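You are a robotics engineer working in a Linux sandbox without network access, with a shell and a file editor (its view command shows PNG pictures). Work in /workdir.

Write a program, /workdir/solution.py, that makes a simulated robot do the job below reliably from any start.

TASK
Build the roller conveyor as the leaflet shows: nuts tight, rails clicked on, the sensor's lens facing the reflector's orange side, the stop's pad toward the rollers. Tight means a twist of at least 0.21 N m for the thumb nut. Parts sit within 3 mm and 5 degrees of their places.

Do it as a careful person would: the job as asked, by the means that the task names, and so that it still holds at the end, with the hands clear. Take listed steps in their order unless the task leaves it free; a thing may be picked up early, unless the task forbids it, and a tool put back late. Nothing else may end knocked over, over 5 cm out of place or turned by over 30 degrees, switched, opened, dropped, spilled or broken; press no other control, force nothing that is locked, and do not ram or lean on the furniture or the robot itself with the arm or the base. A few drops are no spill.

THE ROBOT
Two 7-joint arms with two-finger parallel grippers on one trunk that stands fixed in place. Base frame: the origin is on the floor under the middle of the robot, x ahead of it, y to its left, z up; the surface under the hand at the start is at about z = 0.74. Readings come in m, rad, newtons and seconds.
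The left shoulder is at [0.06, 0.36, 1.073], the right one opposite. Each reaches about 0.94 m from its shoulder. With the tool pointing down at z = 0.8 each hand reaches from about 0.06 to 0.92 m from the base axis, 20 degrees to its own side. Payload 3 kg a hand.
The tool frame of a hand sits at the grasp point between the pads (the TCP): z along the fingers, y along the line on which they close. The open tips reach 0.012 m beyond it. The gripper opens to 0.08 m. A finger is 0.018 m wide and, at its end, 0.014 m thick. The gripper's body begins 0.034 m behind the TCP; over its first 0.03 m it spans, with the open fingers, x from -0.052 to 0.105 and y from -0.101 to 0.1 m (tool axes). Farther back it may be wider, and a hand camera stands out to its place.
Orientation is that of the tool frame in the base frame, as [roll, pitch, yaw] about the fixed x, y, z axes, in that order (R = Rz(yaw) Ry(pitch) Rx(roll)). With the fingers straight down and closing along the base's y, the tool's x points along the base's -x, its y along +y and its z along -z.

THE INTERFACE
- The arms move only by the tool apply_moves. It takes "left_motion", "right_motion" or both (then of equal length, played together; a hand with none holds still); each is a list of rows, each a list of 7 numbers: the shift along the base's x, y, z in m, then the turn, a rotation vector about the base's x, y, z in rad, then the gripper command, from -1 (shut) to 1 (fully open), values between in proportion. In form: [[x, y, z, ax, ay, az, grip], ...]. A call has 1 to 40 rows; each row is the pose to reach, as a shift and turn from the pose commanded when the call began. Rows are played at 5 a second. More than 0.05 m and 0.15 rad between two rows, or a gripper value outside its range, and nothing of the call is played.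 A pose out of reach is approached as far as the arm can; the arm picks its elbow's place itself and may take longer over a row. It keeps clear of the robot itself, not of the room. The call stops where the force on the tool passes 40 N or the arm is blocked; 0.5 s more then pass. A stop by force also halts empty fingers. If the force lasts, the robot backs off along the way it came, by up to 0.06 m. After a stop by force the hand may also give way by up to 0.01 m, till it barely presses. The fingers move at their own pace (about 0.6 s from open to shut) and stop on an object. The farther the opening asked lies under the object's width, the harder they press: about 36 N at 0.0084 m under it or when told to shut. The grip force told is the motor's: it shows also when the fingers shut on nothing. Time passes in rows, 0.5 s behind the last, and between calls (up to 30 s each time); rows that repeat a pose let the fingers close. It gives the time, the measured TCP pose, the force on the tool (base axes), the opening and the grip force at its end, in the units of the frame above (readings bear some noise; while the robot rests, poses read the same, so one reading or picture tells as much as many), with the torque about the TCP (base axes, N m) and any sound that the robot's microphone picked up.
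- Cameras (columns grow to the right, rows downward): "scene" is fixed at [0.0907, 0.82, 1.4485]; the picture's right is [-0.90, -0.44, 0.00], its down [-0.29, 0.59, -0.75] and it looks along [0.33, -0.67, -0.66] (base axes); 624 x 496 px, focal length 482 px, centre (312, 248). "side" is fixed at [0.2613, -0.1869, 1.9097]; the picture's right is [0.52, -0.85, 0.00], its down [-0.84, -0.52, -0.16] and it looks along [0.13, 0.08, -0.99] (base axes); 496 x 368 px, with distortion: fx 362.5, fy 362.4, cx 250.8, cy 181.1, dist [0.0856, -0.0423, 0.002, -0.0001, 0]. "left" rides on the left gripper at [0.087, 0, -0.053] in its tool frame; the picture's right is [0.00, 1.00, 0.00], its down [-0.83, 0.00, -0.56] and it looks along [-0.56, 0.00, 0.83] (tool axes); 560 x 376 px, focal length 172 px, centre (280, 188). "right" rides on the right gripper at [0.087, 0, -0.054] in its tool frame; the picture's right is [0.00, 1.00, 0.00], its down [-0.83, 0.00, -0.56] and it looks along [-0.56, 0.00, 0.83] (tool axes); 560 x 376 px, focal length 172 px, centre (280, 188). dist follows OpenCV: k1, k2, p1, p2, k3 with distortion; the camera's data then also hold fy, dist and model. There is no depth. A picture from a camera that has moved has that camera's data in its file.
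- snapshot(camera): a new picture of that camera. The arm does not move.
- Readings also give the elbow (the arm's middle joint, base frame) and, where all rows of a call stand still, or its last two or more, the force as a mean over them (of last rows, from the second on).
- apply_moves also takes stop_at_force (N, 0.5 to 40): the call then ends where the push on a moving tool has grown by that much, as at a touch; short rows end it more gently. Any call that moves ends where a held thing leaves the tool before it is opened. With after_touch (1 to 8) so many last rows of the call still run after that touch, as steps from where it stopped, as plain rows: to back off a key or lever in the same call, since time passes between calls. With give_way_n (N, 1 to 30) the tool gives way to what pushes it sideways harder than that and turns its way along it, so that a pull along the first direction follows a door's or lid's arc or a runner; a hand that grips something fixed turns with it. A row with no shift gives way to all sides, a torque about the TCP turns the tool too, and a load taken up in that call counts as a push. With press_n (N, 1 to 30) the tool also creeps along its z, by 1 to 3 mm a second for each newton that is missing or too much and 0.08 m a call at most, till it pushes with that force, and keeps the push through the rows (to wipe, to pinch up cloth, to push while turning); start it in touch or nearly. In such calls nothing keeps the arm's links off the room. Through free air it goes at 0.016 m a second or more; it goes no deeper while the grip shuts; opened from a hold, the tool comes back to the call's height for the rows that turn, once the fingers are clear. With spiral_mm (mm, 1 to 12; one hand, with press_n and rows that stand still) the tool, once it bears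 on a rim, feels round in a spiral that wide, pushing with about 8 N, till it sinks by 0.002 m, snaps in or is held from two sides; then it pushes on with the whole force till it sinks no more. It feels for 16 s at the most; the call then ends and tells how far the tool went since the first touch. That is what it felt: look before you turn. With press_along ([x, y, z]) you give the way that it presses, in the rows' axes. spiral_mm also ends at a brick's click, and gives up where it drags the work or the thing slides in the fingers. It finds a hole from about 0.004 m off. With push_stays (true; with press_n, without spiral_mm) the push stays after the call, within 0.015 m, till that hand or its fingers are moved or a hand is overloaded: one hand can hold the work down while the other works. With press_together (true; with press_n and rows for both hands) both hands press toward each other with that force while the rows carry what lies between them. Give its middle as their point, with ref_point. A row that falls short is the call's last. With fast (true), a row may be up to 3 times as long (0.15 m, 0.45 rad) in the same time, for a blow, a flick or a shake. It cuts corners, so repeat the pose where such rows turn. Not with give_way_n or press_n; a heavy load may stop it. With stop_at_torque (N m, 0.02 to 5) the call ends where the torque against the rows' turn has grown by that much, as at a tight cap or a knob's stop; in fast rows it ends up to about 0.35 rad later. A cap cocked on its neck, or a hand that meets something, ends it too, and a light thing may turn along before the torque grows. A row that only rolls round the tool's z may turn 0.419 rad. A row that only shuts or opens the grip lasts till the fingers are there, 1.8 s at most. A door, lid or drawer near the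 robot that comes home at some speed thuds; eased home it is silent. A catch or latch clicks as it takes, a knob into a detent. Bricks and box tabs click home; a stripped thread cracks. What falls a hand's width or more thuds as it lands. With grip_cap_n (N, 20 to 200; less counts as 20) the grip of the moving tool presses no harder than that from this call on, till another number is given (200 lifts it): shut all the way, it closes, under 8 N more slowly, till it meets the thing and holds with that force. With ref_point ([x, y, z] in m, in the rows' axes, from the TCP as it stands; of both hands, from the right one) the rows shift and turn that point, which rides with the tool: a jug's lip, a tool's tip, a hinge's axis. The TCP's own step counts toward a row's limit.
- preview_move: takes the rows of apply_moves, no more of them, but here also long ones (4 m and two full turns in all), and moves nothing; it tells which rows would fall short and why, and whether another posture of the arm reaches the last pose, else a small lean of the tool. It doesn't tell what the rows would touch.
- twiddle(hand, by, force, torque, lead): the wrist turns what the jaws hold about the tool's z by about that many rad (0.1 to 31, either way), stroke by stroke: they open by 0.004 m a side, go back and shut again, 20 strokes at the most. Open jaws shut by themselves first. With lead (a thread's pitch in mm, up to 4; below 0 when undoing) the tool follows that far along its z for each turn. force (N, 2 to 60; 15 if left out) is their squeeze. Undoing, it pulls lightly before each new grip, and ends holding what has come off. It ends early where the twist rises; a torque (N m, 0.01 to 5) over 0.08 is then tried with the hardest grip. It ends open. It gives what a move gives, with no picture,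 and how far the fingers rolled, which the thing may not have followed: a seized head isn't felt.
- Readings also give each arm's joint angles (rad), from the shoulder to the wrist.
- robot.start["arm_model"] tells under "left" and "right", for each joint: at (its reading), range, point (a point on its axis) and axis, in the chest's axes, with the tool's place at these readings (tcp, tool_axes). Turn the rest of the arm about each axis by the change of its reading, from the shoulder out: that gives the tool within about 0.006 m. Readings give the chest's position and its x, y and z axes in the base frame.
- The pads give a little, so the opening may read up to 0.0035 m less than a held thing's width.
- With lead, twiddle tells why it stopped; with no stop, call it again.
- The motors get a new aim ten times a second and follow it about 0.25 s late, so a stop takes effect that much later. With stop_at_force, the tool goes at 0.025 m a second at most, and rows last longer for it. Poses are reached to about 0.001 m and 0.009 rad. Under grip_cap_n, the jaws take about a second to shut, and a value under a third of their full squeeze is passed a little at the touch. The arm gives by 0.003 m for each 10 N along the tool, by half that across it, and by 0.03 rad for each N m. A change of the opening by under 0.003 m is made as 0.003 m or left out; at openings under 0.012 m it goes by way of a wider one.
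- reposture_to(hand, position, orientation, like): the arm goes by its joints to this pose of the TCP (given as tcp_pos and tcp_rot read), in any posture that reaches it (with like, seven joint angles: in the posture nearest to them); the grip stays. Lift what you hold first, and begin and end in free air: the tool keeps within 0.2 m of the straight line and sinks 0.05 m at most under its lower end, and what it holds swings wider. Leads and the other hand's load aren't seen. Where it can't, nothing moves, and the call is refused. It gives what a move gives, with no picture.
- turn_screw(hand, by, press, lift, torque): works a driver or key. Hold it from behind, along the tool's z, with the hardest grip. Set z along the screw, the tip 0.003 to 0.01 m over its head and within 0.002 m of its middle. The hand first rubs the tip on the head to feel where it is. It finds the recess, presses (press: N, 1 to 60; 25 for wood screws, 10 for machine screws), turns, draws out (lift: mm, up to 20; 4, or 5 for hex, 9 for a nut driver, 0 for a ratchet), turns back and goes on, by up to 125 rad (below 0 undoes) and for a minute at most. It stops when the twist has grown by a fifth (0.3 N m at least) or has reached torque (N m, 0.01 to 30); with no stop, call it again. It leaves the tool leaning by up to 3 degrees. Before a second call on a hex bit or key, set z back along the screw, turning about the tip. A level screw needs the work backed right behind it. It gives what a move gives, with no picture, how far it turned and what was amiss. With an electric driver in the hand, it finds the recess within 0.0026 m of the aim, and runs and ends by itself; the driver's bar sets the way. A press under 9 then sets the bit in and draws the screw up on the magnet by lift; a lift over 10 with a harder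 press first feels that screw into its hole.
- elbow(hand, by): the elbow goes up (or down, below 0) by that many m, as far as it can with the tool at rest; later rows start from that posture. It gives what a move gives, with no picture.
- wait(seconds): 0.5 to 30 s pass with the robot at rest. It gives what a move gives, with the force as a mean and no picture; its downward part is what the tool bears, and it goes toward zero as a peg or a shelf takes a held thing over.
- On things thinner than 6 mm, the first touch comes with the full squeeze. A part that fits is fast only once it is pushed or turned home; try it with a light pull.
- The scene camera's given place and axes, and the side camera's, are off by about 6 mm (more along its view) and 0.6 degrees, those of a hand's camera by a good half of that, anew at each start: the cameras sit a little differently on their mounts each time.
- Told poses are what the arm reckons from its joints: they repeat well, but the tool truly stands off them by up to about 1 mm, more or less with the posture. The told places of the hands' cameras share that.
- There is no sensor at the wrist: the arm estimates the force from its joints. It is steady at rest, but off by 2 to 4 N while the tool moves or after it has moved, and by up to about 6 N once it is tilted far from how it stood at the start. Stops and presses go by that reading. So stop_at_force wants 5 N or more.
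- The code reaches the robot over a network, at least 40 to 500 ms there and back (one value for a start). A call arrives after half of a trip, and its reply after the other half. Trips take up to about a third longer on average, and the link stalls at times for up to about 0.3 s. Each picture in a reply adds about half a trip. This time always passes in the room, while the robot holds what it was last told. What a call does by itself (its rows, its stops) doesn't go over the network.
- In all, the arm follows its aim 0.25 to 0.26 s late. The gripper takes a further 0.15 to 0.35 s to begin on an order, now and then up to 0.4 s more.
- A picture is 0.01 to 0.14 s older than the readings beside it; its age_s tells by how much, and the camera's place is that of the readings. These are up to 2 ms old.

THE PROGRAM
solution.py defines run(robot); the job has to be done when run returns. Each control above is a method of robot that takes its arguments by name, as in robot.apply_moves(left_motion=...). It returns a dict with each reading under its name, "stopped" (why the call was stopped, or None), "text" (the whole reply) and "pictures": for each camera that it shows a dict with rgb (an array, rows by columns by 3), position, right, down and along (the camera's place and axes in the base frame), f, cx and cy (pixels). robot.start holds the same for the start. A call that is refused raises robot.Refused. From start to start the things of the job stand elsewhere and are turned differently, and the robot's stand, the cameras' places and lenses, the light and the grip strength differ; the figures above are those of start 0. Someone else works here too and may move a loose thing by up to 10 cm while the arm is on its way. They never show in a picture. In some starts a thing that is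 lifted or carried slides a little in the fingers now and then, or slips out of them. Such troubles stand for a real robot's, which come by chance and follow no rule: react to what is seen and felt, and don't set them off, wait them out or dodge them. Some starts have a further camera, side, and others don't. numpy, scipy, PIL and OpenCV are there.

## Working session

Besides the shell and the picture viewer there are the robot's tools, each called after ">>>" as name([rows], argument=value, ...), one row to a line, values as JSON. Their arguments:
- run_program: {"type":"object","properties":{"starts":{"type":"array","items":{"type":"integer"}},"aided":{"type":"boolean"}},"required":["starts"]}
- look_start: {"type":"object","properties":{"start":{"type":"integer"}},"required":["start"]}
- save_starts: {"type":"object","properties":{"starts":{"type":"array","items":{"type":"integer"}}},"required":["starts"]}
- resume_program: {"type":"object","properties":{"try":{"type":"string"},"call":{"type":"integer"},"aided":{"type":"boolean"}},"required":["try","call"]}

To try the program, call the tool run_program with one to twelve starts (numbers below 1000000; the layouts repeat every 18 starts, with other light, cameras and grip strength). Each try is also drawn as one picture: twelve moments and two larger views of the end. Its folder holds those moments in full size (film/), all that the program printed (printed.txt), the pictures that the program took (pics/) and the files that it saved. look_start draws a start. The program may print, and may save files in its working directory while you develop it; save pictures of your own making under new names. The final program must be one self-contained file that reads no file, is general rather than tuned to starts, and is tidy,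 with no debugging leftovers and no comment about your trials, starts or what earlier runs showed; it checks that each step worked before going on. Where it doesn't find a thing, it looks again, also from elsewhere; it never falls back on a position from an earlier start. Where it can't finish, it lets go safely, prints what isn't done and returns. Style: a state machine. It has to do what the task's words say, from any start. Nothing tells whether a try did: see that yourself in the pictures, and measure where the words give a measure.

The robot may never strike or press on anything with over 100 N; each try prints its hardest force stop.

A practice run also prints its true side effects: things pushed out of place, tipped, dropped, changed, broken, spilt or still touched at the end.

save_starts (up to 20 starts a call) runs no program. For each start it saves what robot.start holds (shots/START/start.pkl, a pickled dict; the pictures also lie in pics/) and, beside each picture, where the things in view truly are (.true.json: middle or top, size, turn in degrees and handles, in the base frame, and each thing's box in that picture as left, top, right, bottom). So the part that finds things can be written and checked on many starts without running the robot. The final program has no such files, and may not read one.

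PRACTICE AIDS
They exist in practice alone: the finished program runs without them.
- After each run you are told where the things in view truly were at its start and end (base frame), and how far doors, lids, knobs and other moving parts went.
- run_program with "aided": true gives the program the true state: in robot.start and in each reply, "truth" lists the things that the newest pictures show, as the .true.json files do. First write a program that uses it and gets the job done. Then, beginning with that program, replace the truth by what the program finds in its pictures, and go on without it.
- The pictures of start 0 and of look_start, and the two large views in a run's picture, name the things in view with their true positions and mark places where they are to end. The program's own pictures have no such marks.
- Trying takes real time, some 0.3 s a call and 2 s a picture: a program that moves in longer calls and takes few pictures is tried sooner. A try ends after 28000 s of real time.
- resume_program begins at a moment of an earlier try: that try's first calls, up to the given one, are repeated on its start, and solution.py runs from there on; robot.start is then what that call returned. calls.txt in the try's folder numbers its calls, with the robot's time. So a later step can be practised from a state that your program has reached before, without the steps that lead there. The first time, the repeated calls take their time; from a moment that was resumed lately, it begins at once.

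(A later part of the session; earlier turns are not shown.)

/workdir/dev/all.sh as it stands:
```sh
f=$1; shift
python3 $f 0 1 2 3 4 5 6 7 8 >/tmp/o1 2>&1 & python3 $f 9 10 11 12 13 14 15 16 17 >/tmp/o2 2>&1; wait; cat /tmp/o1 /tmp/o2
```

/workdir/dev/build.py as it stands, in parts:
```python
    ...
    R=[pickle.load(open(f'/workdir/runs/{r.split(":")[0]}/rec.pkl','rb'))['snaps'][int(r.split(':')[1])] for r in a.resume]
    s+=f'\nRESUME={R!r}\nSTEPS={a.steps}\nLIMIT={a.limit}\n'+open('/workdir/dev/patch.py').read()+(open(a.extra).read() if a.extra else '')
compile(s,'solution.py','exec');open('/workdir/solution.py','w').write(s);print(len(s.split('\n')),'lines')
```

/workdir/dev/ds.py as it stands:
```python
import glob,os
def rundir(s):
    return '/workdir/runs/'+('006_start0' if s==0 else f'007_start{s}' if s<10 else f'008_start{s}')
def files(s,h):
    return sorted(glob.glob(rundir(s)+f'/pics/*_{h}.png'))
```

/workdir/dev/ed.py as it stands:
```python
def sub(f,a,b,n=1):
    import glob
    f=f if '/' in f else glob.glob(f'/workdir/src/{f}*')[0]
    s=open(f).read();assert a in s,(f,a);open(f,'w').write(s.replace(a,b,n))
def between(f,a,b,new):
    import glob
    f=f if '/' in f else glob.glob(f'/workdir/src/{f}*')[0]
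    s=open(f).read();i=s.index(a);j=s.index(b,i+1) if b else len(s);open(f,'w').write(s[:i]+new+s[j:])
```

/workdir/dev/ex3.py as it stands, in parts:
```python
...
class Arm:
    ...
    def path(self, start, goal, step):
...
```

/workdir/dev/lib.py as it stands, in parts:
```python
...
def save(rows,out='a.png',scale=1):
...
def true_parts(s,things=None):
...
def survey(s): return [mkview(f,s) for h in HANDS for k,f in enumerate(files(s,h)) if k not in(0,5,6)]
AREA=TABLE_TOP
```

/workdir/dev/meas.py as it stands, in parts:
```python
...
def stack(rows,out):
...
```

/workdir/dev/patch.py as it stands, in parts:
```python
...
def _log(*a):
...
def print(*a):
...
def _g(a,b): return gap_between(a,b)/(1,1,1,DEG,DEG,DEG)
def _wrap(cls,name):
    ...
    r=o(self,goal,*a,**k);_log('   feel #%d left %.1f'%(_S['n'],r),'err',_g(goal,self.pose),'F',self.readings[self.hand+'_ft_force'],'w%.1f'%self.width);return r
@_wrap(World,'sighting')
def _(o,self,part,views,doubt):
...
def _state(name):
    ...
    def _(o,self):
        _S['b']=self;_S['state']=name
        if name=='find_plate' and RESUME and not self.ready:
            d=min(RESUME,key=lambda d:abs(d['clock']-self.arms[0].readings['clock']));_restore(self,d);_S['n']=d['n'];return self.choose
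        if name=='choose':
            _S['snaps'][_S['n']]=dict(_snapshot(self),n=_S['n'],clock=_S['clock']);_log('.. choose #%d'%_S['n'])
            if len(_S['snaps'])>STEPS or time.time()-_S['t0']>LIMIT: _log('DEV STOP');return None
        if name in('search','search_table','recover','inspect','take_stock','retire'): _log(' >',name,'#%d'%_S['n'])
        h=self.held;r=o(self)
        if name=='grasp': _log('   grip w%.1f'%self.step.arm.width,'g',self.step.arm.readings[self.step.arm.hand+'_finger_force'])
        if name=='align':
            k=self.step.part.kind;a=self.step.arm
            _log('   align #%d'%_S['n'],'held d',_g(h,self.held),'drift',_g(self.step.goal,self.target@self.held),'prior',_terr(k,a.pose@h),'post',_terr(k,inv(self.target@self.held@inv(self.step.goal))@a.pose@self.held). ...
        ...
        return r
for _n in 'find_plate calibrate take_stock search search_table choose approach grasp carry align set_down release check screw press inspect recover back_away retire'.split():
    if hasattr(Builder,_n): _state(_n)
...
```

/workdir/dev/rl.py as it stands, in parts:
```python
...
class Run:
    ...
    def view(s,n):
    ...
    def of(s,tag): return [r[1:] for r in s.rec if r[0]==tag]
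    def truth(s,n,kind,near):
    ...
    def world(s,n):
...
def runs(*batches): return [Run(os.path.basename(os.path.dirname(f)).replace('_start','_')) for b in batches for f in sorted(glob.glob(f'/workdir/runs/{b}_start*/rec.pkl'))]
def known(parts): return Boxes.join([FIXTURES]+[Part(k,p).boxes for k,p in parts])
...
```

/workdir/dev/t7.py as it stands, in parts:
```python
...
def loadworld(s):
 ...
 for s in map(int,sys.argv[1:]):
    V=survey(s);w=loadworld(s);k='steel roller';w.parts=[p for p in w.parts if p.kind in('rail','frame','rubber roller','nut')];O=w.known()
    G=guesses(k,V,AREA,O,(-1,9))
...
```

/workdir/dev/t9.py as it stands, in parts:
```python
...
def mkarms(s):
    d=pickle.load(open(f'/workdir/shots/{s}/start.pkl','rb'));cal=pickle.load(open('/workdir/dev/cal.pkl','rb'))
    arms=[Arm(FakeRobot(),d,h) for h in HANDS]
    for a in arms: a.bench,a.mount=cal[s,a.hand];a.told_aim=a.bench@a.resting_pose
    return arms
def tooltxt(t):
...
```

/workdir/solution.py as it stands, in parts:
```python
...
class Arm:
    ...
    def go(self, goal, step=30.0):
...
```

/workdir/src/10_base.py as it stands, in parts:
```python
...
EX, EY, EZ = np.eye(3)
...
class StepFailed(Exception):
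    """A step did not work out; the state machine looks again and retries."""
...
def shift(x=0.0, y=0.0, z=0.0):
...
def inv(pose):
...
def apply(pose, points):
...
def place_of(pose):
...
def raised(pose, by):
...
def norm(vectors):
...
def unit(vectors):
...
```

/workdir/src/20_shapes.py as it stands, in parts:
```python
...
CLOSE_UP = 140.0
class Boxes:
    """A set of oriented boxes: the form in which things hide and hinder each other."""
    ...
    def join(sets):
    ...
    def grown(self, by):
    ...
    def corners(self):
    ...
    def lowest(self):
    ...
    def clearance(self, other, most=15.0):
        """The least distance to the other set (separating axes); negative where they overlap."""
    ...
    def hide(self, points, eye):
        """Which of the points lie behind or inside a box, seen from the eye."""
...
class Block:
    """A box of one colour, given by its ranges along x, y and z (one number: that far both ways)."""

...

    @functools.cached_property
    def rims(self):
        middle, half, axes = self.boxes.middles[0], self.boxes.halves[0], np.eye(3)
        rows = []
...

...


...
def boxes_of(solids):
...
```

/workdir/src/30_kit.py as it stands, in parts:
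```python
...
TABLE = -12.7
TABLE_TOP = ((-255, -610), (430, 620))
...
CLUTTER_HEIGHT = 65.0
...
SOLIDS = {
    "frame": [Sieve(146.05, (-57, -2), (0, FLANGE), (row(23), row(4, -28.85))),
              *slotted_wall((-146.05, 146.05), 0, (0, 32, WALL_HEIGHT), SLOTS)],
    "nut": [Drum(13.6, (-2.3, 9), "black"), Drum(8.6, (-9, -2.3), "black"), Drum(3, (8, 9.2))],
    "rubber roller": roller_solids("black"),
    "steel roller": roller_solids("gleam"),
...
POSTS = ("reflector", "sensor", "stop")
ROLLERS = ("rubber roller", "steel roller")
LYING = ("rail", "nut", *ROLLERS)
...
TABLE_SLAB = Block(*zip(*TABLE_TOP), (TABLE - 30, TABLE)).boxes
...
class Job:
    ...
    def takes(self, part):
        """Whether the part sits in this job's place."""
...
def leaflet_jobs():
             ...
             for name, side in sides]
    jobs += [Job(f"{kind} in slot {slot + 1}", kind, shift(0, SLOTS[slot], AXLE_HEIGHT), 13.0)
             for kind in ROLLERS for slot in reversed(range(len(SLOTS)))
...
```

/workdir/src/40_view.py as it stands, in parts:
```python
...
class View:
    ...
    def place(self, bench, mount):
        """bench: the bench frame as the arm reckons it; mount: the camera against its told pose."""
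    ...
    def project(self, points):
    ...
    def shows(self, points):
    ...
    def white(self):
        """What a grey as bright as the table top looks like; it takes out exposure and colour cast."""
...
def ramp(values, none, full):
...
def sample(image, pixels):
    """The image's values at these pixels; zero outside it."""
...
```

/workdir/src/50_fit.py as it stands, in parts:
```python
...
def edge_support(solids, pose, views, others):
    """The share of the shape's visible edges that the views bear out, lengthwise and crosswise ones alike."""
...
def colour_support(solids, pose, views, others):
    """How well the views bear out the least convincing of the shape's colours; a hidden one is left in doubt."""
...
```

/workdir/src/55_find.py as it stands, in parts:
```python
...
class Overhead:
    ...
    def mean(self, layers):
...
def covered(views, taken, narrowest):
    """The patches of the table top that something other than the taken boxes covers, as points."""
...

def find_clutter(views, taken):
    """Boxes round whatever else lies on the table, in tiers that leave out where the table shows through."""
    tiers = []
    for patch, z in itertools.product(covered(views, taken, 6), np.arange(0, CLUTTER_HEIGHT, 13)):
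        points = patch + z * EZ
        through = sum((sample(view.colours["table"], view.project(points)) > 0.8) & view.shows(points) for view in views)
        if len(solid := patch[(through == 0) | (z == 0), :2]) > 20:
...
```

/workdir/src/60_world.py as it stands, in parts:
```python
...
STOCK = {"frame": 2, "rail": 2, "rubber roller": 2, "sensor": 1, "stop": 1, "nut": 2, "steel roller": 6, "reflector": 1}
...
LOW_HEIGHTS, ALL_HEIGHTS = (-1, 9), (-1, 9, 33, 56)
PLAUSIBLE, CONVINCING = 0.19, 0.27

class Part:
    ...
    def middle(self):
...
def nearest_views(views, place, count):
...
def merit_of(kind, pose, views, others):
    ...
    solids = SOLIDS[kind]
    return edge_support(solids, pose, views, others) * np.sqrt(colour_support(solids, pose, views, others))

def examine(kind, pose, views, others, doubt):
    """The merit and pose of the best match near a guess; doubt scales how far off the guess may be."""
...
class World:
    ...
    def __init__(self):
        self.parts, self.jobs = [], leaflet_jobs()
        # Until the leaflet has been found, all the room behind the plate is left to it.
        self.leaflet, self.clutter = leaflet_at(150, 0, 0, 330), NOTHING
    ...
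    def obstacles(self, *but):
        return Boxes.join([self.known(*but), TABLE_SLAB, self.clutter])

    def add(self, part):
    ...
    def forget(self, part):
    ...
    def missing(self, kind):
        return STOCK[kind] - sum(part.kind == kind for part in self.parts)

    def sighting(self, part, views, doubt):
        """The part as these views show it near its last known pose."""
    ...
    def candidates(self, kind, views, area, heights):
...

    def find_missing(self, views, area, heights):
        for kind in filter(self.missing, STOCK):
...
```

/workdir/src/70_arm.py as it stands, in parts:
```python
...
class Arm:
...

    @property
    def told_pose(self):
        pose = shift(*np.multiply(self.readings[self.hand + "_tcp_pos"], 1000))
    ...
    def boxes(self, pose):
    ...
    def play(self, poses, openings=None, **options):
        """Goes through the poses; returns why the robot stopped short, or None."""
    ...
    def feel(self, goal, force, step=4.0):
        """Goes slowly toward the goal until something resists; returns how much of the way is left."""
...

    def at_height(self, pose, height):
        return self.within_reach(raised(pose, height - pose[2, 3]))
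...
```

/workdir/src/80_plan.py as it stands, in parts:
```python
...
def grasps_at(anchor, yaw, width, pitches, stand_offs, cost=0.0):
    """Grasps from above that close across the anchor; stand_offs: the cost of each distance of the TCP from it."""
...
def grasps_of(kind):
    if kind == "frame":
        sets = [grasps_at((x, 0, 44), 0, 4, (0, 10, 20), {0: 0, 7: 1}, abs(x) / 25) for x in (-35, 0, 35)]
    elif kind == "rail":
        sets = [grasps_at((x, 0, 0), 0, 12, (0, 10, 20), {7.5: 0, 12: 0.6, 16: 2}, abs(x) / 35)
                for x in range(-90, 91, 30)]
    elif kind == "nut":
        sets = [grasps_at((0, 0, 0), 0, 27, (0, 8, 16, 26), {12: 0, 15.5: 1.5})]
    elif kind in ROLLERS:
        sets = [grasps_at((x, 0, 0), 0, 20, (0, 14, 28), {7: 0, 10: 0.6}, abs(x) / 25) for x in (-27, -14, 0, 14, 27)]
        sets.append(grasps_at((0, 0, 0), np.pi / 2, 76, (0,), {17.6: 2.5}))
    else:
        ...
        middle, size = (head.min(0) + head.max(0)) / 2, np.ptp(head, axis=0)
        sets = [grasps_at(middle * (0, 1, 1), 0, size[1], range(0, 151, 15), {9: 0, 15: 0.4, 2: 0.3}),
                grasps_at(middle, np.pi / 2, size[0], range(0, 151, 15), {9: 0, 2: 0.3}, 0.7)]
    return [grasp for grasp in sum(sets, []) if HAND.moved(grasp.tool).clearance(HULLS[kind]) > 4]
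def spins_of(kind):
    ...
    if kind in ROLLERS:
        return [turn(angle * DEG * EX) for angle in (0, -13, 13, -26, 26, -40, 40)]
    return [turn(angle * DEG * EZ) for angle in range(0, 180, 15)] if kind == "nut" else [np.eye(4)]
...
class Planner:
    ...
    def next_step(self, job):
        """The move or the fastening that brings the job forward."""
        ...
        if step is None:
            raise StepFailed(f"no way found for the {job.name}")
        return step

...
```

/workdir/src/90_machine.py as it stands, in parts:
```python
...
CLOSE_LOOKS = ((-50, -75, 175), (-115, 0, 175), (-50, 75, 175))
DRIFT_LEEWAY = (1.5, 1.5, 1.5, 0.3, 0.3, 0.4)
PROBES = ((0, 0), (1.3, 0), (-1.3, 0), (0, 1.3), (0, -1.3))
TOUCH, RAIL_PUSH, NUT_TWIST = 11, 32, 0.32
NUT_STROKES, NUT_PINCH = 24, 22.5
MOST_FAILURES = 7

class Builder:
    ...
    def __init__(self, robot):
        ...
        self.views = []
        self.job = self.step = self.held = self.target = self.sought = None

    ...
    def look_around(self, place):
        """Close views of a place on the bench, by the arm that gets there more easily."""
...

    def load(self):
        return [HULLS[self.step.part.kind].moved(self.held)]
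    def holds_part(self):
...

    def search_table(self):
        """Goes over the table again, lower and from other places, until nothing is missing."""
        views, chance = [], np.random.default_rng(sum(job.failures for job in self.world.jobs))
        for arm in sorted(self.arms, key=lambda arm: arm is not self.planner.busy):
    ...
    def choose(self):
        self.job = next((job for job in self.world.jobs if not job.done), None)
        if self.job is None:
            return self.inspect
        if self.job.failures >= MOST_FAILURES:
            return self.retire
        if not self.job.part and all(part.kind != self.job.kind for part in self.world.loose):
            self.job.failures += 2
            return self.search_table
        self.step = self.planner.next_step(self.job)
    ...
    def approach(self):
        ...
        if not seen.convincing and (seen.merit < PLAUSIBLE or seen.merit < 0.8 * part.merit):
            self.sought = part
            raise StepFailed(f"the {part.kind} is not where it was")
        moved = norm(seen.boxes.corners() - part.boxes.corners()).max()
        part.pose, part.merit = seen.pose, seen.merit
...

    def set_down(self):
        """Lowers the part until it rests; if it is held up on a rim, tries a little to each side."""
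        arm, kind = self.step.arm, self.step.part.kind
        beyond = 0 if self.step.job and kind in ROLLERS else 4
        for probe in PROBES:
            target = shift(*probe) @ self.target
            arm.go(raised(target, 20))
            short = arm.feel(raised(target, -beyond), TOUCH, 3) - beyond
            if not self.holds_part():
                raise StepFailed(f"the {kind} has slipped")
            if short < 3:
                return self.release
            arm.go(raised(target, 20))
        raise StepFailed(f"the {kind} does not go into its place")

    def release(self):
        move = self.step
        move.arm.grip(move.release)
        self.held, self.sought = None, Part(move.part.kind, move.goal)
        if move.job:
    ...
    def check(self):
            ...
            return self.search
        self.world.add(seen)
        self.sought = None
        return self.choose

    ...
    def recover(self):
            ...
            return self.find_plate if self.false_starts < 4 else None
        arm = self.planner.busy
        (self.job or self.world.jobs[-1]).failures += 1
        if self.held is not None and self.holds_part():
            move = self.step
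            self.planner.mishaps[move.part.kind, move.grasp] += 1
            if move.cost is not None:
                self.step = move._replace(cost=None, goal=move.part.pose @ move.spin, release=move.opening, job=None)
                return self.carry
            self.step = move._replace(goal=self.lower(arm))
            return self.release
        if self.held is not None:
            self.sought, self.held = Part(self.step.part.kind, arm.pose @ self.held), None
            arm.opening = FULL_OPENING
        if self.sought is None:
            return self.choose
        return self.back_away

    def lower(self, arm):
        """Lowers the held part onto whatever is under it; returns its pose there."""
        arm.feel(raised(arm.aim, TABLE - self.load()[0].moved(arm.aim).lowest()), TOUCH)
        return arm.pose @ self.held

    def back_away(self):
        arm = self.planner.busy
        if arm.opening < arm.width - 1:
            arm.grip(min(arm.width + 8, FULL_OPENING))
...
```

```bash
cd /workdir/dev && cat > /tmp/e2.py <<'EOF'
import sys; sys.path.insert(0,'/workdir/dev')
from ed import *
between('55','def find_clutter',None,'''def find_clutter(views, taken):
    """Boxes round whatever else lies on the table, strip by strip."""
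    strips = [strip for patch in covered(views, taken, 6)
              for strip in np.array_split(patch[patch[:, 1].argsort(), :2], np.ptp(patch[:, 1]) // 20 + 1)]
    return boxes_of(Block(*zip(strip.min(0) - 3, strip.max(0) + 3), (TABLE, TABLE + CLUTTER_HEIGHT)) for strip in strips)
''')
# ---- world
sub('60','''    @property
    def body(self):''','''    def doubles(self, other):
        """Whether the two are likely one and the same thing, taken to be at different heights."""
        return (self.kind == other.kind and norm((self.middle - other.middle)[:2]) < 15
                and (self.kind == "nut" or abs(self.pose[:3, 0] @ other.pose[:3, 0]) > 0.9))

    @property
    def body(self):''')
sub('60','''        self.parts, self.jobs = [], leaflet_jobs()
''','''        self.parts, self.mirages, self.jobs = [], [], leaflet_jobs()
        self.daring = 0.0
''')
sub('60','''        return Boxes.join([self.known(*but), TABLE_SLAB, self.clutter])''',
'''        return Boxes.join([self.known(*but).grown(-self.daring), self.clutter.grown(-6 * self.daring), TABLE_SLAB])''')
sub('60','''        return STOCK[kind] - sum(part.kind == kind for part in self.parts)''','''        return STOCK[kind] - min(STOCK[kind], sum(part.kind == kind for part in self.parts))''')
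between('60','    def find_missing',None,'''    def is_new(self, part):
        """Whether a find is neither at odds with a known part nor one that has proved false from nearer."""
        return (part.body.clearance(self.known()) > -3 and not any(map(part.doubles, self.parts))
                and not any(part.doubles(old) and part.merit < old.merit + 0.1 for old in self.mirages))

    def find_missing(self, views, area, heights, strays=()):
        """Adds the parts that are missing, and any clear find of the stray kinds."""
        for kind in STOCK:
            for merit, pose in self.candidates(kind, views, area, heights) if self.missing(kind) or kind in strays else ():
                part = Part(kind, pose, merit)
                if (merit > PLAUSIBLE if self.missing(kind) else kind in strays and merit > CLEAR) and self.is_new(part):
                    self.add(part)

    def review(self, sought, views):
        """Takes in what close views show of a sought part and of the loose parts round it."""
        reach = 130 + np.ptp(sought.boxes.corners(), axis=(0, 1)).max() / 2
        area = np.clip([sought.middle[:2] - reach, sought.middle[:2] + reach], *TABLE_TOP)
        watched = [part for part in self.loose if sum(view.watches(part.middle, self.known(part)) for view in views) > 1]
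        doubted = [part for part in watched if self.sighting(part, views, 0.3).merit < PLAUSIBLE]
        for part in doubted:
            self.forget(part)
        seen = self.sighting(sought, views, 1.0)
        if any(job.takes(seen) for job in self.jobs if job.part is None) or (
                self.is_new(seen) and seen.boxes.clearance(self.obstacles()) < 3):
            if seen.convincing:
                self.add(seen)
            elif seen.merit > PLAUSIBLE:
                doubted.append(seen)
        self.find_missing(views, area, ALL_HEIGHTS, LYING)
        for part in doubted:
            if self.missing(part.kind) and not any(map(part.doubles, self.parts)):
                self.add(part)
''')
sub('60','PLAUSIBLE, CONVINCING = 0.19, 0.27','PLAUSIBLE, CONVINCING, CLEAR = 0.19, 0.27, 0.35')
sub('40','''    @functools.cached_property
    def grey(self):''','''    def watches(self, place, others):
        """Whether the place is near and in plain sight."""
        return norm(place - self.eye) < 290 and self.shows(place[None])[0] and not others.hide(place[None], self.eye)[0]

    @functools.cached_property
    def grey(self):''')
EOF
python3 /tmp/e2.py
cat > t15.py <<'EOF'
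# replay local searches: all candidates of lying kinds with truth errors
from rl import *
def allfinds(r,ns,area,heights,parts,kinds):
    V=[r.view(n) for n in ns];w=r.world(max(ns[0],min(r.snaps)));w.parts=[Part(*p) for p in parts];out=[]
    for j in w.jobs: j.part=None
    for kind in kinds:
        miss=w.missing(kind)
        for m,q in w.candidates(kind,V,area,heights):
            p=Part(kind,q,m)
            if m>PLAUSIBLE and w.is_new(p):
                T=[t for n in ns if (t:=r.truth(n,kind,p.middle))];e=min([norm(t[0]-p.middle) for t in T],default=999)
                w.parts.append(p);out.append('%s/%d %.2f%s%s'%(kind[:3],miss,m,'' if e<6 else ' FALSE(%d)'%e,np.int32(p.middle) if e>=6 else ''))
    return out
if __name__=='__main__':
  for r in runs(*sys.argv[1:]):
    seen=0
    for ns,area,heights,parts in r.of('find'):
        if len(ns)==3 and seen<5: seen+=1;print(r.name,ns[0],*allfinds(r,ns,area,heights,parts,LYING),sep=' | ',flush=True)
EOF
(python3 t15.py 015 > /tmp/o1 2>&1 & python3 t15.py 016 > /tmp/o2 2>&1; wait; cat /tmp/o1 /tmp/o2)
```

```text
015_12 | 48 | rai/0 0.24 FALSE(30)[ -38 -373   15] | ste/0 0.27 FALSE(34)[ -52 -210   17] | ste/0 0.22 FALSE(157)[ 110 -288    3]
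015_12 | 171 | nut/1 0.41 | ste/0 0.30 FALSE(105)[ -31 -135   56] | ste/0 0.24 FALSE(218)[-30  43   9] | ste/0 0.23 FALSE(200)[ 44 -64  61] | ste/0 0.23 FALSE(333)[106 107   9] | ste/0 0.22 FALSE(205)[ 101 -115   13] | ste/0 0.22 FALSE(281)[103   3  10]
015_2 | 116 | ste/0 0.22 FALSE(109)[-113  -31    9] | ste/0 0.22 FALSE(80)[-113   74   10] | ste/0 0.19 FALSE(130)[-61  20  13]
015_2 | 128 | ste/0 0.21 FALSE(101)[-112  -19    9] | ste/0 0.21 FALSE(67)[-112  132    9]
015_2 | 140 | ste/0 0.22 FALSE(87)[-113    4    9] | ste/0 0.20 FALSE(78)[-121  108   10] | ste/0 0.19 FALSE(130)[-61  20  13]
015_5 | 48 | nut/0 0.22 FALSE(129)[ -14 -174   23] | ste/0 0.25 FALSE(147)[-112  -78    9] | ste/0 0.22 FALSE(39)[-176 -252   24] | ste/0 0.21 FALSE(40)[-112 -253   24] | ste/0 0.20 FALSE(189)[-157  -99    3]
015_5 | 238 | ste/0 0.32 FALSE(351)[121 327  -2] | ste/0 0.26 FALSE(280)[ 30 156  48] | ste/0 0.24 FALSE(164)[-107  147    9] | ste/0 0.22 FALSE(298)[ 34 114   9] | ste/0 0.22 FALSE(364)[123 372  -2]
015_9 | 48 | ste/0 0.38 FALSE(26)[-176 -270   26] | ste/0 0.22 FALSE(105)[-109  -76    9] | ste/0 0.22 FALSE(165)[-153 -115    4] | ste/0 0.21 FALSE(176)[-177 -105   18] | ste/0 0.20 FALSE(176)[-192  -75    3]
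015_9 | 69 | ste/1 0.40 | ste/1 0.20 FALSE(138)[-163  -38   18] | ste/1 0.20 FALSE(168)[-180  -82   17]
015_9 | 100 | ste/0 0.26 FALSE(111)[132 366  -2] | ste/0 0.22 FALSE(191)[-23 232  -2] | ste/0 0.20 FALSE(201)[ -8 160   9] | ste/0 0.20 FALSE(23)[149 257  13]
016_12 | 75 | ste/1 0.35 | ste/1 0.24 FALSE(123)[-107   27    9] | ste/1 0.22 FALSE(52)[ -98 -159    9] | ste/1 0.21 FALSE(215)[206  75  -2] | ste/1 0.20 FALSE(144)[23 86  9] | ste/1 0.19 FALSE(22)[ -73 -190    9]
016_12 | 106 | ste/1 0.40 | ste/1 0.31 FALSE(101)[-108 -111    9] | ste/1 0.21 FALSE(136)[ -78 -347   -2] | ste/1 0.20 FALSE(107)[ -85 -315    3] | ste/1 0.19 FALSE(144)[202 -79  -2]
016_12 | 124 | ste/1 0.45 | ste/1 0.33 | ste/1 0.24 FALSE(146)[-108   27    9] | ste/1 0.21 FALSE(167)[206  67  -2] | ste/1 0.20 FALSE(152)[-66 -26   9] | ste/1 0.20 FALSE(144)[24 85 10]
016_2 | 86 | ste/2 0.23 FALSE(270)[-78 425   0] | ste/2 0.22 FALSE(78)[-114   72    9] | ste/2 0.22 FALSE(23)[-161  184   15] | ste/2 0.21 FALSE(351)[183 203  -2] | ste/2 0.21 FALSE(128)[-40 192  10] | ste/2 0.19 FALSE(280)[ 29 371   1]
016_2 | 114 | nut/0 0.53 | ste/1 0.25 FALSE(307)[ 46 391   0] | ste/1 0.20 FALSE(276)[-81 433   0]
016_2 | 129 | ste/1 0.37 | ste/1 0.35 | ste/1 0.20 FALSE(151)[-38  62  10]
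016_2 | 146 | ste/0 0.35 | ste/0 0.20 FALSE(132)[-60  15   9] | ste/0 0.19 FALSE(81)[-192  -33    3]
016_2 | 163 | ste/0 0.37 | ste/0 0.21 FALSE(152)[-36  57  11] | ste/0 0.20 FALSE(128)[-60  38   9]
016_5 | 74 | ste/1 0.44 | ste/1 0.25 FALSE(264)[ 58 301   0] | ste/1 0.21 FALSE(278)[-81 339  -2]
016_5 | 413 | ste/0 0.28 FALSE(127)[-118  -19    9] | ste/0 0.24 FALSE(122)[-119   97    9] | ste/0 0.24 FALSE(66)[-52 153  10] | ste/0 0.23 FALSE(69)[-60  -7  12]
016_9 | 76 | ste/1 0.25 FALSE(298)[114 366  -3] | ste/1 0.22 FALSE(111)[-129  309   -2] | ste/1 0.19 FALSE(170)[-99 258   0] | ste/1 0.19 FALSE(169)[-24 344  -2]
016_9 | 104 | nut/0 0.21 FALSE(118)[-69 180  23] | ste/1 0.40 | ste/1 0.19 FALSE(250)[ 10 170  13]
016_9 | 187 | ste/0 0.21 FALSE(267)[ -7 176   9]
016_9 | 233 | rub/1 0.50 | ste/0 0.32 FALSE(131)[  62 -333   21] | ste/0 0.30 FALSE(25)[ 163 -201   16] | ste/0 0.28 FALSE(29)[  20 -519   18] | ste/0 0.19 FALSE(117)[  67 -255    3]
```

```bash
cd /workdir/dev && cat > t16.py <<'EOF'
# collect steel candidates with labels
from rl import *
from t7 import loadworld
K='steel roller'
def collect(src,V,w,area,heights,T):
    w.parts=[p for p in w.parts if p.kind!=K];out=[]
    for j in w.jobs: j.part=None
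    base=[(p.kind,p.pose) for p in w.parts]
    for m,q in w.candidates(K,V,area,heights):
        p=Part(K,q,m)
        if m>.17 and w.is_new(p):
            w.parts.append(p);out.append((src,base,q,m,min([norm(t-p.middle) for t in T],default=999)))
    return out
D=[]
for a in sys.argv[2:]:
    if len(a)==3:
        for r in runs(a):
            for ns,area,heights,parts in [f for f in r.of('find') if len(f[0])==3][:5]:
                V=[r.view(n) for n in ns];w=r.world(max(ns[0],min(r.snaps)));w.parts=[Part(*p) for p in parts]
                T=[np.multiply(t['centre'],1000)-r.o for v in V for t in v.truth or [] if t['name']==K]
                D+=collect((r.name,tuple(ns)),V,w,area,heights,T)
    else:
        s=int(a);D+=collect(s,survey(s),loadworld(s),AREA,(-1,9),[t[1] for t in true_parts(s) if t[0]==K])
pickle.dump(D,open(f'/tmp/steel{sys.argv[1]}.pkl','wb'));print(len(D))
EOF
(python3 t16.py a 015 0 1 2 3 4 5 6 7 8 & python3 t16.py b 016 9 10 11 12 13 14 15 16 17; wait)
cat > t17.py <<'EOF'
from rl import *
K='steel roller';D=sum((pickle.load(open(f'/tmp/steel{a}.pkl','rb')) for a in 'ab'),[])
@functools.lru_cache(maxsize=2)
def views(src):
    if isinstance(src,int): return survey(src)
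    r=Run(src[0]);return [r.view(n) for n in src[1]]
def patches(q,V,O):
    out=[]
    for v in nearest_views(V,q[:3,3],5):
        e=apply(inv(q),v.eye);side=unit(np.cross(e,EX));up=np.cross(EX,side)
        a,b=np.meshgrid(np.arange(-66,66.1,1.5),np.arange(-18,18.1,1.5))
        P=apply(q,a[...,None]*EX+b[...,None]*side+(np.sqrt(np.maximum(100-b*b,0))*(abs(a)<38))[...,None]*up)
        ok=v.shows(P)&~O.hide((P+14*unit(v.eye-P)).reshape(-1,3),v.eye).reshape(a.shape)
        out.append((sample(v.rgb,v.project(P))/v.white,ok,norm(e)))
    return out
if __name__=='__main__':
    R=[]
    for src,base,q,m,e in D:
        V=views(src);O=known(base);W=nearest_views(V,q[:3,3],5)
        R.append(dict(src=src,q=q,m=m,e=e,es=edge_support(SOLIDS[K],q,W,O),cs=colour_support(SOLIDS[K],q,W,O),P=patches(q,V,O)))
    pickle.dump(R,open('/tmp/steelR.pkl','wb'))
    T=sorted([r for r in R if r['e']<6],key=lambda r:r['m']);F=sorted([r for r in R if r['e']>30],key=lambda r:-r['m']);print(len(T),len(F),len(R))
    def im(r):
        x=np.hstack([np.pad(p*150*(.4+.6*ok[...,None]),((0,0),(0,2),(0,0))) for p,ok,_ in (r['P']*3)[:3]]);x=cv2.resize(np.uint8(np.clip(x,0,255)),None,fx=1.7,fy=1.7);cv2.putText(x,'%.2f'%r['m'],(2,10),0,.35,(0,255,255));return x
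    save([[im(a),im(b)] for a,b in zip(T[:16],F[:16])])
EOF
python3 t17.py
```

```text
140
173
148 161 313
```

View /workdir/v/a.png

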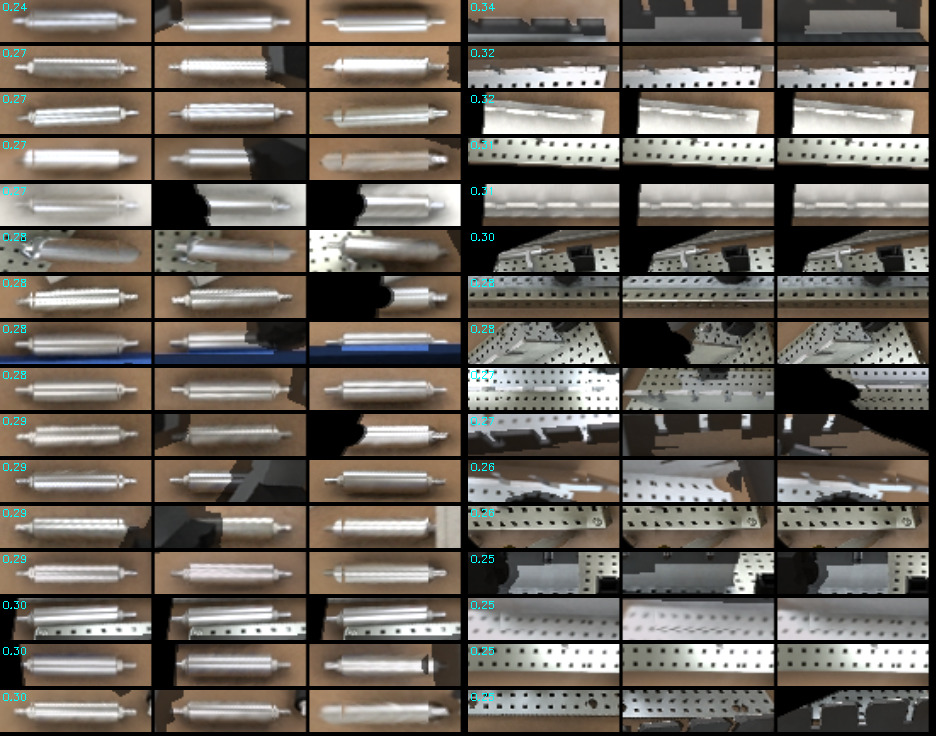

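```bash
cd /workdir/dev && cat > t18.py <<'EOF'
from lib import *
R=pickle.load(open('/tmp/steelR.pkl','rb'))
def feats(r):
    A=[];B=[];W=[];C=[]
    for p,ok,d in r['P']:
        g=p.mean(2)[7:18,23:66];o=ok[7:18,23:66];cols=o.all(0)
        if cols.sum()<10: continue
        g=g[:,cols];W.append(cols.mean())
        A.append(np.abs(g[:,3:]-g[:,:-3]).mean());B.append(np.abs(g[3:]-g[:-3]).mean());C.append(g.mean(1).std())
    if not W: return 0,0,0,0
    A,B,C=map(np.array,(A,B,C))
    return sum(W),np.average(A,weights=W),np.average(B,weights=W),np.average(B/(A+B+.02),weights=W)
T=[r for r in R if r['e']<6];F=[r for r in R if r['e']>30]
for n,S in (('T',T),('F',F)):
    X=np.array([(*feats(r),r['m']) for r in S]);print(n);print(np.percentile(X,(0,2,10,50,90,98,100),axis=0).T)
    m=X[:,4]*ramp(X[:,3],.35,.65)*ramp(X[:,0],0,1.5);print(np.sort(m)[:8],np.sort(m)[-10:])
EOF
python3 t18.py
```

```text
T
[[0.   1.   2.29 4.37 5.   5.   5.  ]
 [0.   0.02 0.02 0.04 0.05 0.06 0.08]
 [0.   0.28 0.33 0.42 0.53 0.65 0.72]
 [0.   0.82 0.85 0.88 0.9  0.92 0.93]
 [0.24 0.27 0.3  0.39 0.45 0.5  0.54]]
[0.   0.2  0.21 0.22 0.24 0.26 0.27 0.27] [0.46 0.46 0.46 0.47 0.47 0.48 0.49 0.5  0.5  0.52]
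F
[[0.   0.   1.   2.47 4.7  5.   5.  ]
 [0.   0.   0.02 0.1  0.2  0.27 0.48]
 [0.   0.   0.14 0.26 0.4  0.51 0.65]
 [0.   0.   0.48 0.67 0.84 0.88 0.91]
 [0.17 0.17 0.17 0.2  0.25 0.31 0.34]]
[0.   0.   0.   0.   0.   0.   0.   0.02] [0.22 0.23 0.23 0.23 0.24 0.24 0.25 0.26 0.28 0.34]
```

```bash
cd /workdir/dev && cat > /tmp/e3.py <<'EOF'
import sys; sys.path.insert(0,'/workdir/dev')
from ed import *
open('/workdir/src/50_fit.py','a').write('''

def streak_support(pose, views, others):
    """How clearly the views show the lengthwise streaks of a shiny roller in this pose."""
    borne, total = 0.2, 0.4
    for view in views:
        side = unit(np.cross(apply(inv(pose), view.eye), EX))
        along, across = np.meshgrid(np.arange(-31.5, 32, 1.5), np.arange(-7.5, 8, 1.5))
        skin = apply(pose, np.stack([along, across, np.sqrt(100 - across ** 2)], -1) @ [EX, side, np.cross(EX, side)])
        hidden = others.hide((skin + 14 * unit(view.eye - skin)).reshape(-1, 3), view.eye).reshape(along.shape)
        shown = (view.shows(skin) & ~hidden).all(0)
        if shown.sum() > 9:
            grey = sample(view.grey, view.project(skin[:, shown])) / view.white.mean()
            streaks, specks = abs(grey[3:] - grey[:-3]).mean(), abs(grey[:, 3:] - grey[:, :-3]).mean()
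            borne += shown.mean() * ramp(streaks / (specks + 0.04), 1, 4)
            total += shown.mean()
    return min(1, 1.15 * borne / total)
''')
sub('60','''    return edge_support(solids, pose, views, others) * np.sqrt(colour_support(solids, pose, views, others))''',
'''    merit = edge_support(solids, pose, views, others) * np.sqrt(colour_support(solids, pose, views, others))
    return merit * streak_support(pose, views, others) if kind == "steel roller" else merit''')
sub('60','''        return (self.kind == other.kind and norm((self.middle - other.middle)[:2]) < 15
''','''        apart = (self.middle - other.middle) * (1, 1, 0) @ self.pose[:3, :3]
        return (self.kind == other.kind and norm(apart * (0.4 if self.kind in ROLLERS else 1, 1, 1)) < 15
''')
EOF
python3 /tmp/e3.py; cat > t19.py <<'EOF'
from t17 import *
X=[]
for src,base,q,m,e in D:
    X.append((e,m,streak_support(q,nearest_views(views(src),q[:3,3],5),known(base))))
X=np.array(X);M=X[:,1]*X[:,2]
print('true',np.sort(M[X[:,0]<6])[:14],np.percentile(X[X[:,0]<6,2],(0,5,20,50)));print('false',np.sort(M[X[:,0]>30])[::-1][:14])
Y=[]
for r in runs('015','016'):
    for st,k,p,ns,doubt,q,m,parts in r.of('sight'):
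        if k==K and st in('approach','check'):
            V=[r.view(n) for n in ns];t=r.truth(ns[-1],k,q[:3,3]);m2,q2=examine(k,p,V,known(parts),doubt)
            Y.append((norm(t[0]-q2[:3,3]) if t else 999,m,m2,streak_support(q2,V,known(parts))))
Y=np.array(Y);print(Y[Y[:,0]>8].T);print(Y[Y[:,0]<8].T)
EOF
python3 t19.py
```

```text
true [0.23 0.23 0.23 0.24 0.25 0.26 0.26 0.26 0.27 0.27 0.28 0.28 0.28 0.29] [0.57 0.91 1.   1.  ]
false [0.26 0.25 0.23 0.22 0.22 0.21 0.2  0.2  0.2  0.2  0.2  0.2  0.19 0.19]
[[271.11 124.08]
 [  0.18   0.1 ]
 [  0.1    0.05]
 [  0.57   0.46]]
[[1.72 3.88 1.13 3.24 1.52 4.75 0.73 1.9  0.87 1.78 0.75 0.81 1.45 1.26 1.05 2.01 0.76 1.69 0.94 0.87 0.94 0.89 0.47 1.64 0.84 2.04 0.77 1.21 0.72 3.2  1.32 1.53 1.43 1.76 1.17 1.38 0.59 1.09 0.9
  1.29 0.92]
 [0.4  0.37 0.4  0.32 0.37 0.41 0.41 0.43 0.51 0.32 0.47 0.3  0.4  0.44 0.41 0.34 0.43 0.38 0.44 0.35 0.38 0.41 0.41 0.43 0.51 0.3  0.45 0.36 0.42 0.39 0.38 0.48 0.33 0.53 0.38 0.33 0.38 0.42 0.32
  0.39 0.39]
 [0.38 0.36 0.37 0.35 0.38 0.4  0.37 0.39 0.47 0.31 0.42 0.35 0.43 0.51 0.34 0.34 0.43 0.37 0.44 0.35 0.38 0.4  0.41 0.42 0.51 0.3  0.45 0.36 0.41 0.39 0.37 0.48 0.33 0.53 0.37 0.33 0.38 0.36 0.24
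  0.39 0.39]
 [1.   0.99 1.   0.99 1.   0.99 1.   0.99 1.   0.99 0.97 0.99 1.   1.   0.65 1.   1.   0.99 1.   1.   1.   0.99 1.   0.99 1.   0.99 1.   1.   0.99 1.   0.99 1.   0.99 1.   0.99 1.   0.99 0.85 0.73
  1.   0.99]]
```

```bash
cd /workdir/dev && cat > /tmp/e4.py <<'EOF'
import sys; sys.path.insert(0,'/workdir/dev')
from ed import *
sub('50','''            borne += shown.mean() * ramp(streaks / (specks + 0.04), 1, 4)
''','''            # From very near, the roller mirrors the things round it as specks.
            close = norm(view.eye - place_of(pose)) < CLOSE_UP
            borne += shown.mean() * ramp(streaks / (specks + 0.04), 1, 2 if close else 4)
''')
# ---- planner
sub('80','''(0, 10, 20), {0: 0, 7: 1}, abs(x) / 25)''','''(0, 10, 20), {-12: 0, -2: 0.4, 7: 1.4}, abs(x) / 25)
               ''')
sub('80','{7.5: 0, 12: 0.6, 16: 2}','{5.5: 0, 8: 0.5, 12: 1.2, 16: 2.5}')
sub('80','{12: 0, 15.5: 1.5}','{8: 0, 12: 0.6, 15.5: 2}')
sub('80','''        sets = [grasps_at((x, 0, 0), 0, 20, (0, 14, 28), {7: 0, 10: 0.6}, abs(x) / 25) for x in (-27, -14, 0, 14, 27)]
''','''        sets = [grasps_at((x, 0, 0), 0, 20, (0, 14, 28, 40), {5: 0, 7: 0.4, 10: 1.1}, abs(x) / 25)
                for x in (-27, -14, 0, 14, 27)]
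''')
sub('80','''range(0, 151, 15), {9: 0, 15: 0.4, 2: 0.3}),''','''range(0, 151, 15), {2: 0, 9: 0.3, 15: 0.7}),''')
sub('80','{9: 0, 2: 0.3}, 0.7)','{2: 0, 9: 0.3}, 0.7)')
sub('80','(0, -13, 13, -26, 26, -40, 40)','(0, -10, 10, -20, 20, -30, 30, -42, 42)')
sub('30','AXLE_HEIGHT), 13.0)','AXLE_HEIGHT), 14.5)')
sub('80','''            raise StepFailed(f"no way found for the {job.name}")
''','''            world.daring = min(world.daring + 1, 3)
            raise StepFailed(f"no way found for the {job.name}")
''')
# ---- machine
sub('90','PROBES = ((0, 0), (1.3, 0), (-1.3, 0), (0, 1.3), (0, -1.3))\n','')
sub('90','DRIFT_LEEWAY = (1.5, 1.5, 1.5, 0.3, 0.3, 0.4)','DRIFT_LEEWAY = (0.7, 0.7, 0.5, 0.1, 0.1, 0.15)')
sub('90','TOUCH, RAIL_PUSH, NUT_TWIST = 11, 32, 0.32','TOUCH, POST_PUSH, RAIL_PUSH, NUT_TWIST = 11, 28, 32, 0.32')
between('90','    def set_down(self)','    def release(self)','''    def set_down(self):
        """Lowers the part until it rests; if it is held up on a rim, feels round for the way in."""
        arm, kind, job = self.step.arm, self.step.part.kind, self.step.job
        beyond = 0 if job and kind in ROLLERS else 4
        arm.go(raised(self.target, 20))
        short = arm.feel(raised(self.target, -beyond), TOUCH, 3) - beyond
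        if job and SEATED < short < 19 and self.holds_part():
            short = arm.feel_round() - self.target[2, 3]
        if not self.holds_part():
            raise StepFailed(f"the {kind} has slipped")
        if job and short > SEATED:
            raise StepFailed(f"the {kind} does not go into its place")
        if job and kind in POSTS:
            arm.feel(raised(arm.aim, -14), POST_PUSH, 2)
        if job and kind in ROLLERS and short < -1:
            arm.go(raised(arm.aim, -short))
        return self.release

''')
sub('90','MOST_FAILURES = 7','SEATED = 2.5\nMOST_FAILURES = 9')
sub('70','''    def at_height(self''','''    def feel_round(self):
        """Presses down lightly in a spiral until the held thing sinks in; returns the height reached."""
        self.play([self.aim] * 3, press_n=10, press_along=[0, 0, -1], spiral_mm=4)
        self.told_aim = shift(*place_of(self.told_pose) - place_of(self.told_aim)) @ self.told_aim
        return self.pose[2, 3]

    def at_height(self''')
sub('90','''            self.sought = part
            raise StepFailed(f"the {part.kind} is not where it was")''','''            self.sought = part
            self.world.mirages.append(part)
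            raise StepFailed(f"the {part.kind} is not where it was")''')
sub('90','''        self.world.add(seen)
        self.sought = None
''','''        self.world.add(seen)
        self.sought, self.world.daring = None, 0
''')
sub('90','''        if self.job.failures >= MOST_FAILURES:
            return self.retire
''','''        if self.job.failures >= MOST_FAILURES:
            return self.retire
        if self.blocked:
            return self.search_seat
''')
sub('90','''    def search_table(self):
        """Goes over the table again, lower and from other places, until nothing is missing."""
''','''    def search_seat(self):
        """Looks for what may have got into the place that would not take its part."""
        seat, self.blocked = Part(self.blocked.kind, self.blocked.seat), None
        self.world.review(seat, self.look_around(seat.middle))
        return self.choose

    def search_table(self):
        """Goes over the table again, lower and from other places, until nothing is missing."""
''')
sub('90','''                break
        return self.choose

    def choose''','''                break
        else:
            self.world.mirages = []
        return self.choose

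    def choose''')
sub('90','self.target = self.sought = None','self.target = self.sought = self.blocked = None')
between('90','''        arm = self.planner.busy
        (self.job or''','    def back_away','''        (self.job or self.world.jobs[-1]).failures += 1
        if self.held is not None and self.holds_part():
            return self.put_back if self.step.job else self.put_down
        if self.held is not None:
            self.sought, self.held = Part(self.step.part.kind, self.step.arm.pose @ self.held), None
        return self.back_away if self.sought and self.may_go_on() else self.choose

    def put_back(self):
        """Takes a part that cannot be fitted back to where it lay."""
        move = self.step
        self.planner.mishaps[move.part.kind, move.grasp] += 1
        self.step = move._replace(goal=move.part.pose @ move.spin, release=move.opening, job=None)
        self.blocked = move.job
        return self.carry

    def put_down(self):
        """Lowers the held part onto whatever is under it."""
        arm, held, self.held = self.step.arm, self.held, None
        self.sought = Part(self.step.part.kind, arm.aim @ held)
        arm.feel(raised(arm.aim, TABLE - self.sought.boxes.lowest()), TOUCH)
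        self.sought.pose = arm.pose @ held
        return self.back_away

''')
sub('90','''        if self.job.failures >= MOST_FAILURES:
            return self.retire
''','')
sub('90','''        if self.job is None:
            return self.inspect
''','''        if not self.may_go_on():
            return self.retire
        if self.job is None:
            return self.inspect
''')
sub('90','''    def load(self):''','''    def may_go_on(self):
        return all(job.failures < MOST_FAILURES for job in self.world.jobs)

    def load(self):''')
sub('/workdir/dev/patch.py','recover back_away retire','recover back_away retire put_back put_down search_seat')
sub('/workdir/dev/patch.py',"if name in('search',","if name in('put_back','put_down','search_seat','search',")
sub('/workdir/dev/patch.py',"@_wrap(World,'sighting')","""@_wrap(Arm,'feel_round')
def _(o,self):
    p=self.pose;t=_S['clock'];r=o(self);_log('   spiral',_g(p,self.pose),'%.0fs'%(_S['clock']-t),self.readings['text'][:260].replace('\\n',' '));return r
@_wrap(World,'sighting')""")
EOF
python3 /tmp/e4.py; sed -n 18,38p ../src/80_plan.py; cat > t14.py <<'EOF'
from rl import *
from t9 import *
for s in range(18):
    w=loadworld(s);w.clutter=find_clutter(survey(s),w.known().grown(12));pickle.dump(([(p.kind,p.pose) for p in w.parts],w.leaflet.__dict__,w.clutter.__dict__),open(f'/tmp/w{s}.pkl','wb'))
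r=Run('016_9');w=r.world(9999);V=[r.view(n) for n in r.of('find')[0][0]]
w.clutter=C=find_clutter(V,r.world(60).known().grown(12));P=Planner(w,mkarms(9));st=P.next_step(next(j for j in w.jobs if not j.done));print(st.cost,st.job and st.job.name,tooltxt(st.part.pose@st.spin@grasps_of(st.part.kind)[st.grasp].tool))
EOF
python3 t14.py; time sh all.sh t9.py | sed -E 's/ [LR](ste|rub|fra|nut|rai|ref|sen|sto|S)[012]\.[0-9]//g'
```

```text
            for stand_off, extra in stand_offs.items()]


@functools.lru_cache(maxsize=None)
def grasps_of(kind):
    if kind == "frame":
        sets = [grasps_at((x, 0, 44), 0, 4, (0, 10, 20), {-12: 0, -2: 0.4, 7: 1.4}, abs(x) / 25)
                for x in (-35, 0, 35)]
    elif kind == "rail":
        sets = [grasps_at((x, 0, 0), 0, 12, (0, 10, 20), {5.5: 0, 8: 0.5, 12: 1.2, 16: 2.5}, abs(x) / 35)
                for x in range(-90, 91, 30)]
    elif kind == "nut":
        sets = [grasps_at((0, 0, 0), 0, 27, (0, 8, 16, 26), {8: 0, 12: 0.6, 15.5: 2})]
    elif kind in ROLLERS:
        sets = [grasps_at((x, 0, 0), 0, 20, (0, 14, 28, 40), {5: 0, 7: 0.4, 10: 1.1}, abs(x) / 25)
                for x in (-27, -14, 0, 14, 27)]
        sets.append(grasps_at((0, 0, 0), np.pi / 2, 76, (0,), {17.6: 2.5}))
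    else:
        head = boxes_of(SOLIDS[kind][:1] + SOLIDS[kind][2:]).corners().reshape(-1, 3)
        middle, size = (head.min(0) + head.max(0)) / 2, np.ptp(head, axis=0)
        sets = [grasps_at(middle * (0, 1, 1), 0, size[1], range(0, 151, 15), {2: 0, 9: 0.3, 15: 0.7}),
3.4329723251971456 rubber roller in slot 2 [ 204 -286    8] yaw63 lean10
0 76s L*ASIDE*sen9.0 L*ASIDE*ste1.0 R*ASIDE*ste1.9 R*ASIDE*ste0.9 R*ASIDE*sto28.3 R*ASIDE*sto7.9
1 45s R*ASIDE*rub3.0 L*ASIDE*rub1.9 L*ASIDE*ste0.7 R*ASIDE*ste1.6 R*ASIDE*ste3.6 R*ASIDE*ref1.4 L*ASIDE*sen0.8
2 47s L*ASIDE*ste1.8 L*ASIDE*ste2.8
3 28s L*ASIDE*rub1.8 L*ASIDE*ste0.9 L*ASIDE*ste0.8 Lnut3.0 Rste3.5
4 36s R*ASIDE*rub1.7 R*ASIDE*ste0.8 L*ASIDE*ste3.3 L*ASIDE*ste1.4 Rste3.1
5 34s R*ASIDE*rub1.8 L*ASIDE*ste2.3 L*ASIDE*ref1.0 Rste5.9 Rrai3.7
6 44s R*ASIDE*rub1.8 L*ASIDE*ste2.4 R*ASIDE*ste2.8 R*ASIDE*sen5.2 Lsen3.9
7 66s R*ASIDE*rub3.2 L*ASIDE*ste2.1 L*ASIDE*ste3.1 Lnut3.0 Rste4.1 Rste3.9
8 94s R*ASIDE*ste4.0 Lste3.4 Lste5.7
9 45s L*ASIDE*ste2.0 L*ASIDE*sen0.8 Rrub3.3 Rste3.0 Rste3.2 Lste4.2
10 53s R*ASIDE*rub2.0 L*ASIDE*ste2.2 L*ASIDE*ste1.2 L*ASIDE*sto1.2 Lste3.1 Rste3.2
11 35s L*ASIDE*rub3.1 R*ASIDE*rub1.7 R*ASIDE*ste0.9 Rste3.9
12 45s R*ASIDE*ste2.1 R*ASIDE*ste1.1 R*ASIDE*ste1.0 L*ASIDE*ref1.0 Lste3.4
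13 37s L*ASIDE*ste2.4 R*ASIDE*ste2.9 L*ASIDE*sto0.7 Rrub3.7 Rste3.3 R*ASIDE*ref4.0 Lsen4.3
14 28s L*ASIDE*sto2.3 L*ASIDE*ste0.9 R*ASIDE*ste1.7 L*ASIDE*ste1.8 Rrub4.3 Rste3.3 Rste3.3 Rrai3.6
15 32s L*ASIDE*ste1.7 L*ASIDE*ste1.1 L*ASIDE*ref1.3 Rste3.3
16 84s L*ASIDE*rub2.9 L*ASIDE*ste1.9 R*ASIDE*ste2.7 R*ASIDE*ste3.6 Rste3.6
17 49s R*ASIDE*ste3.3 L*ASIDE*ste2.0 R*ASIDE*ste2.8 Rste4.4 Lsen4.4
real	7m50.890s
user	14m33.037s
sys	0m0.262s
```

```bash
cd /workdir && python3 dev/build.py
```

```text
2120 lines
```

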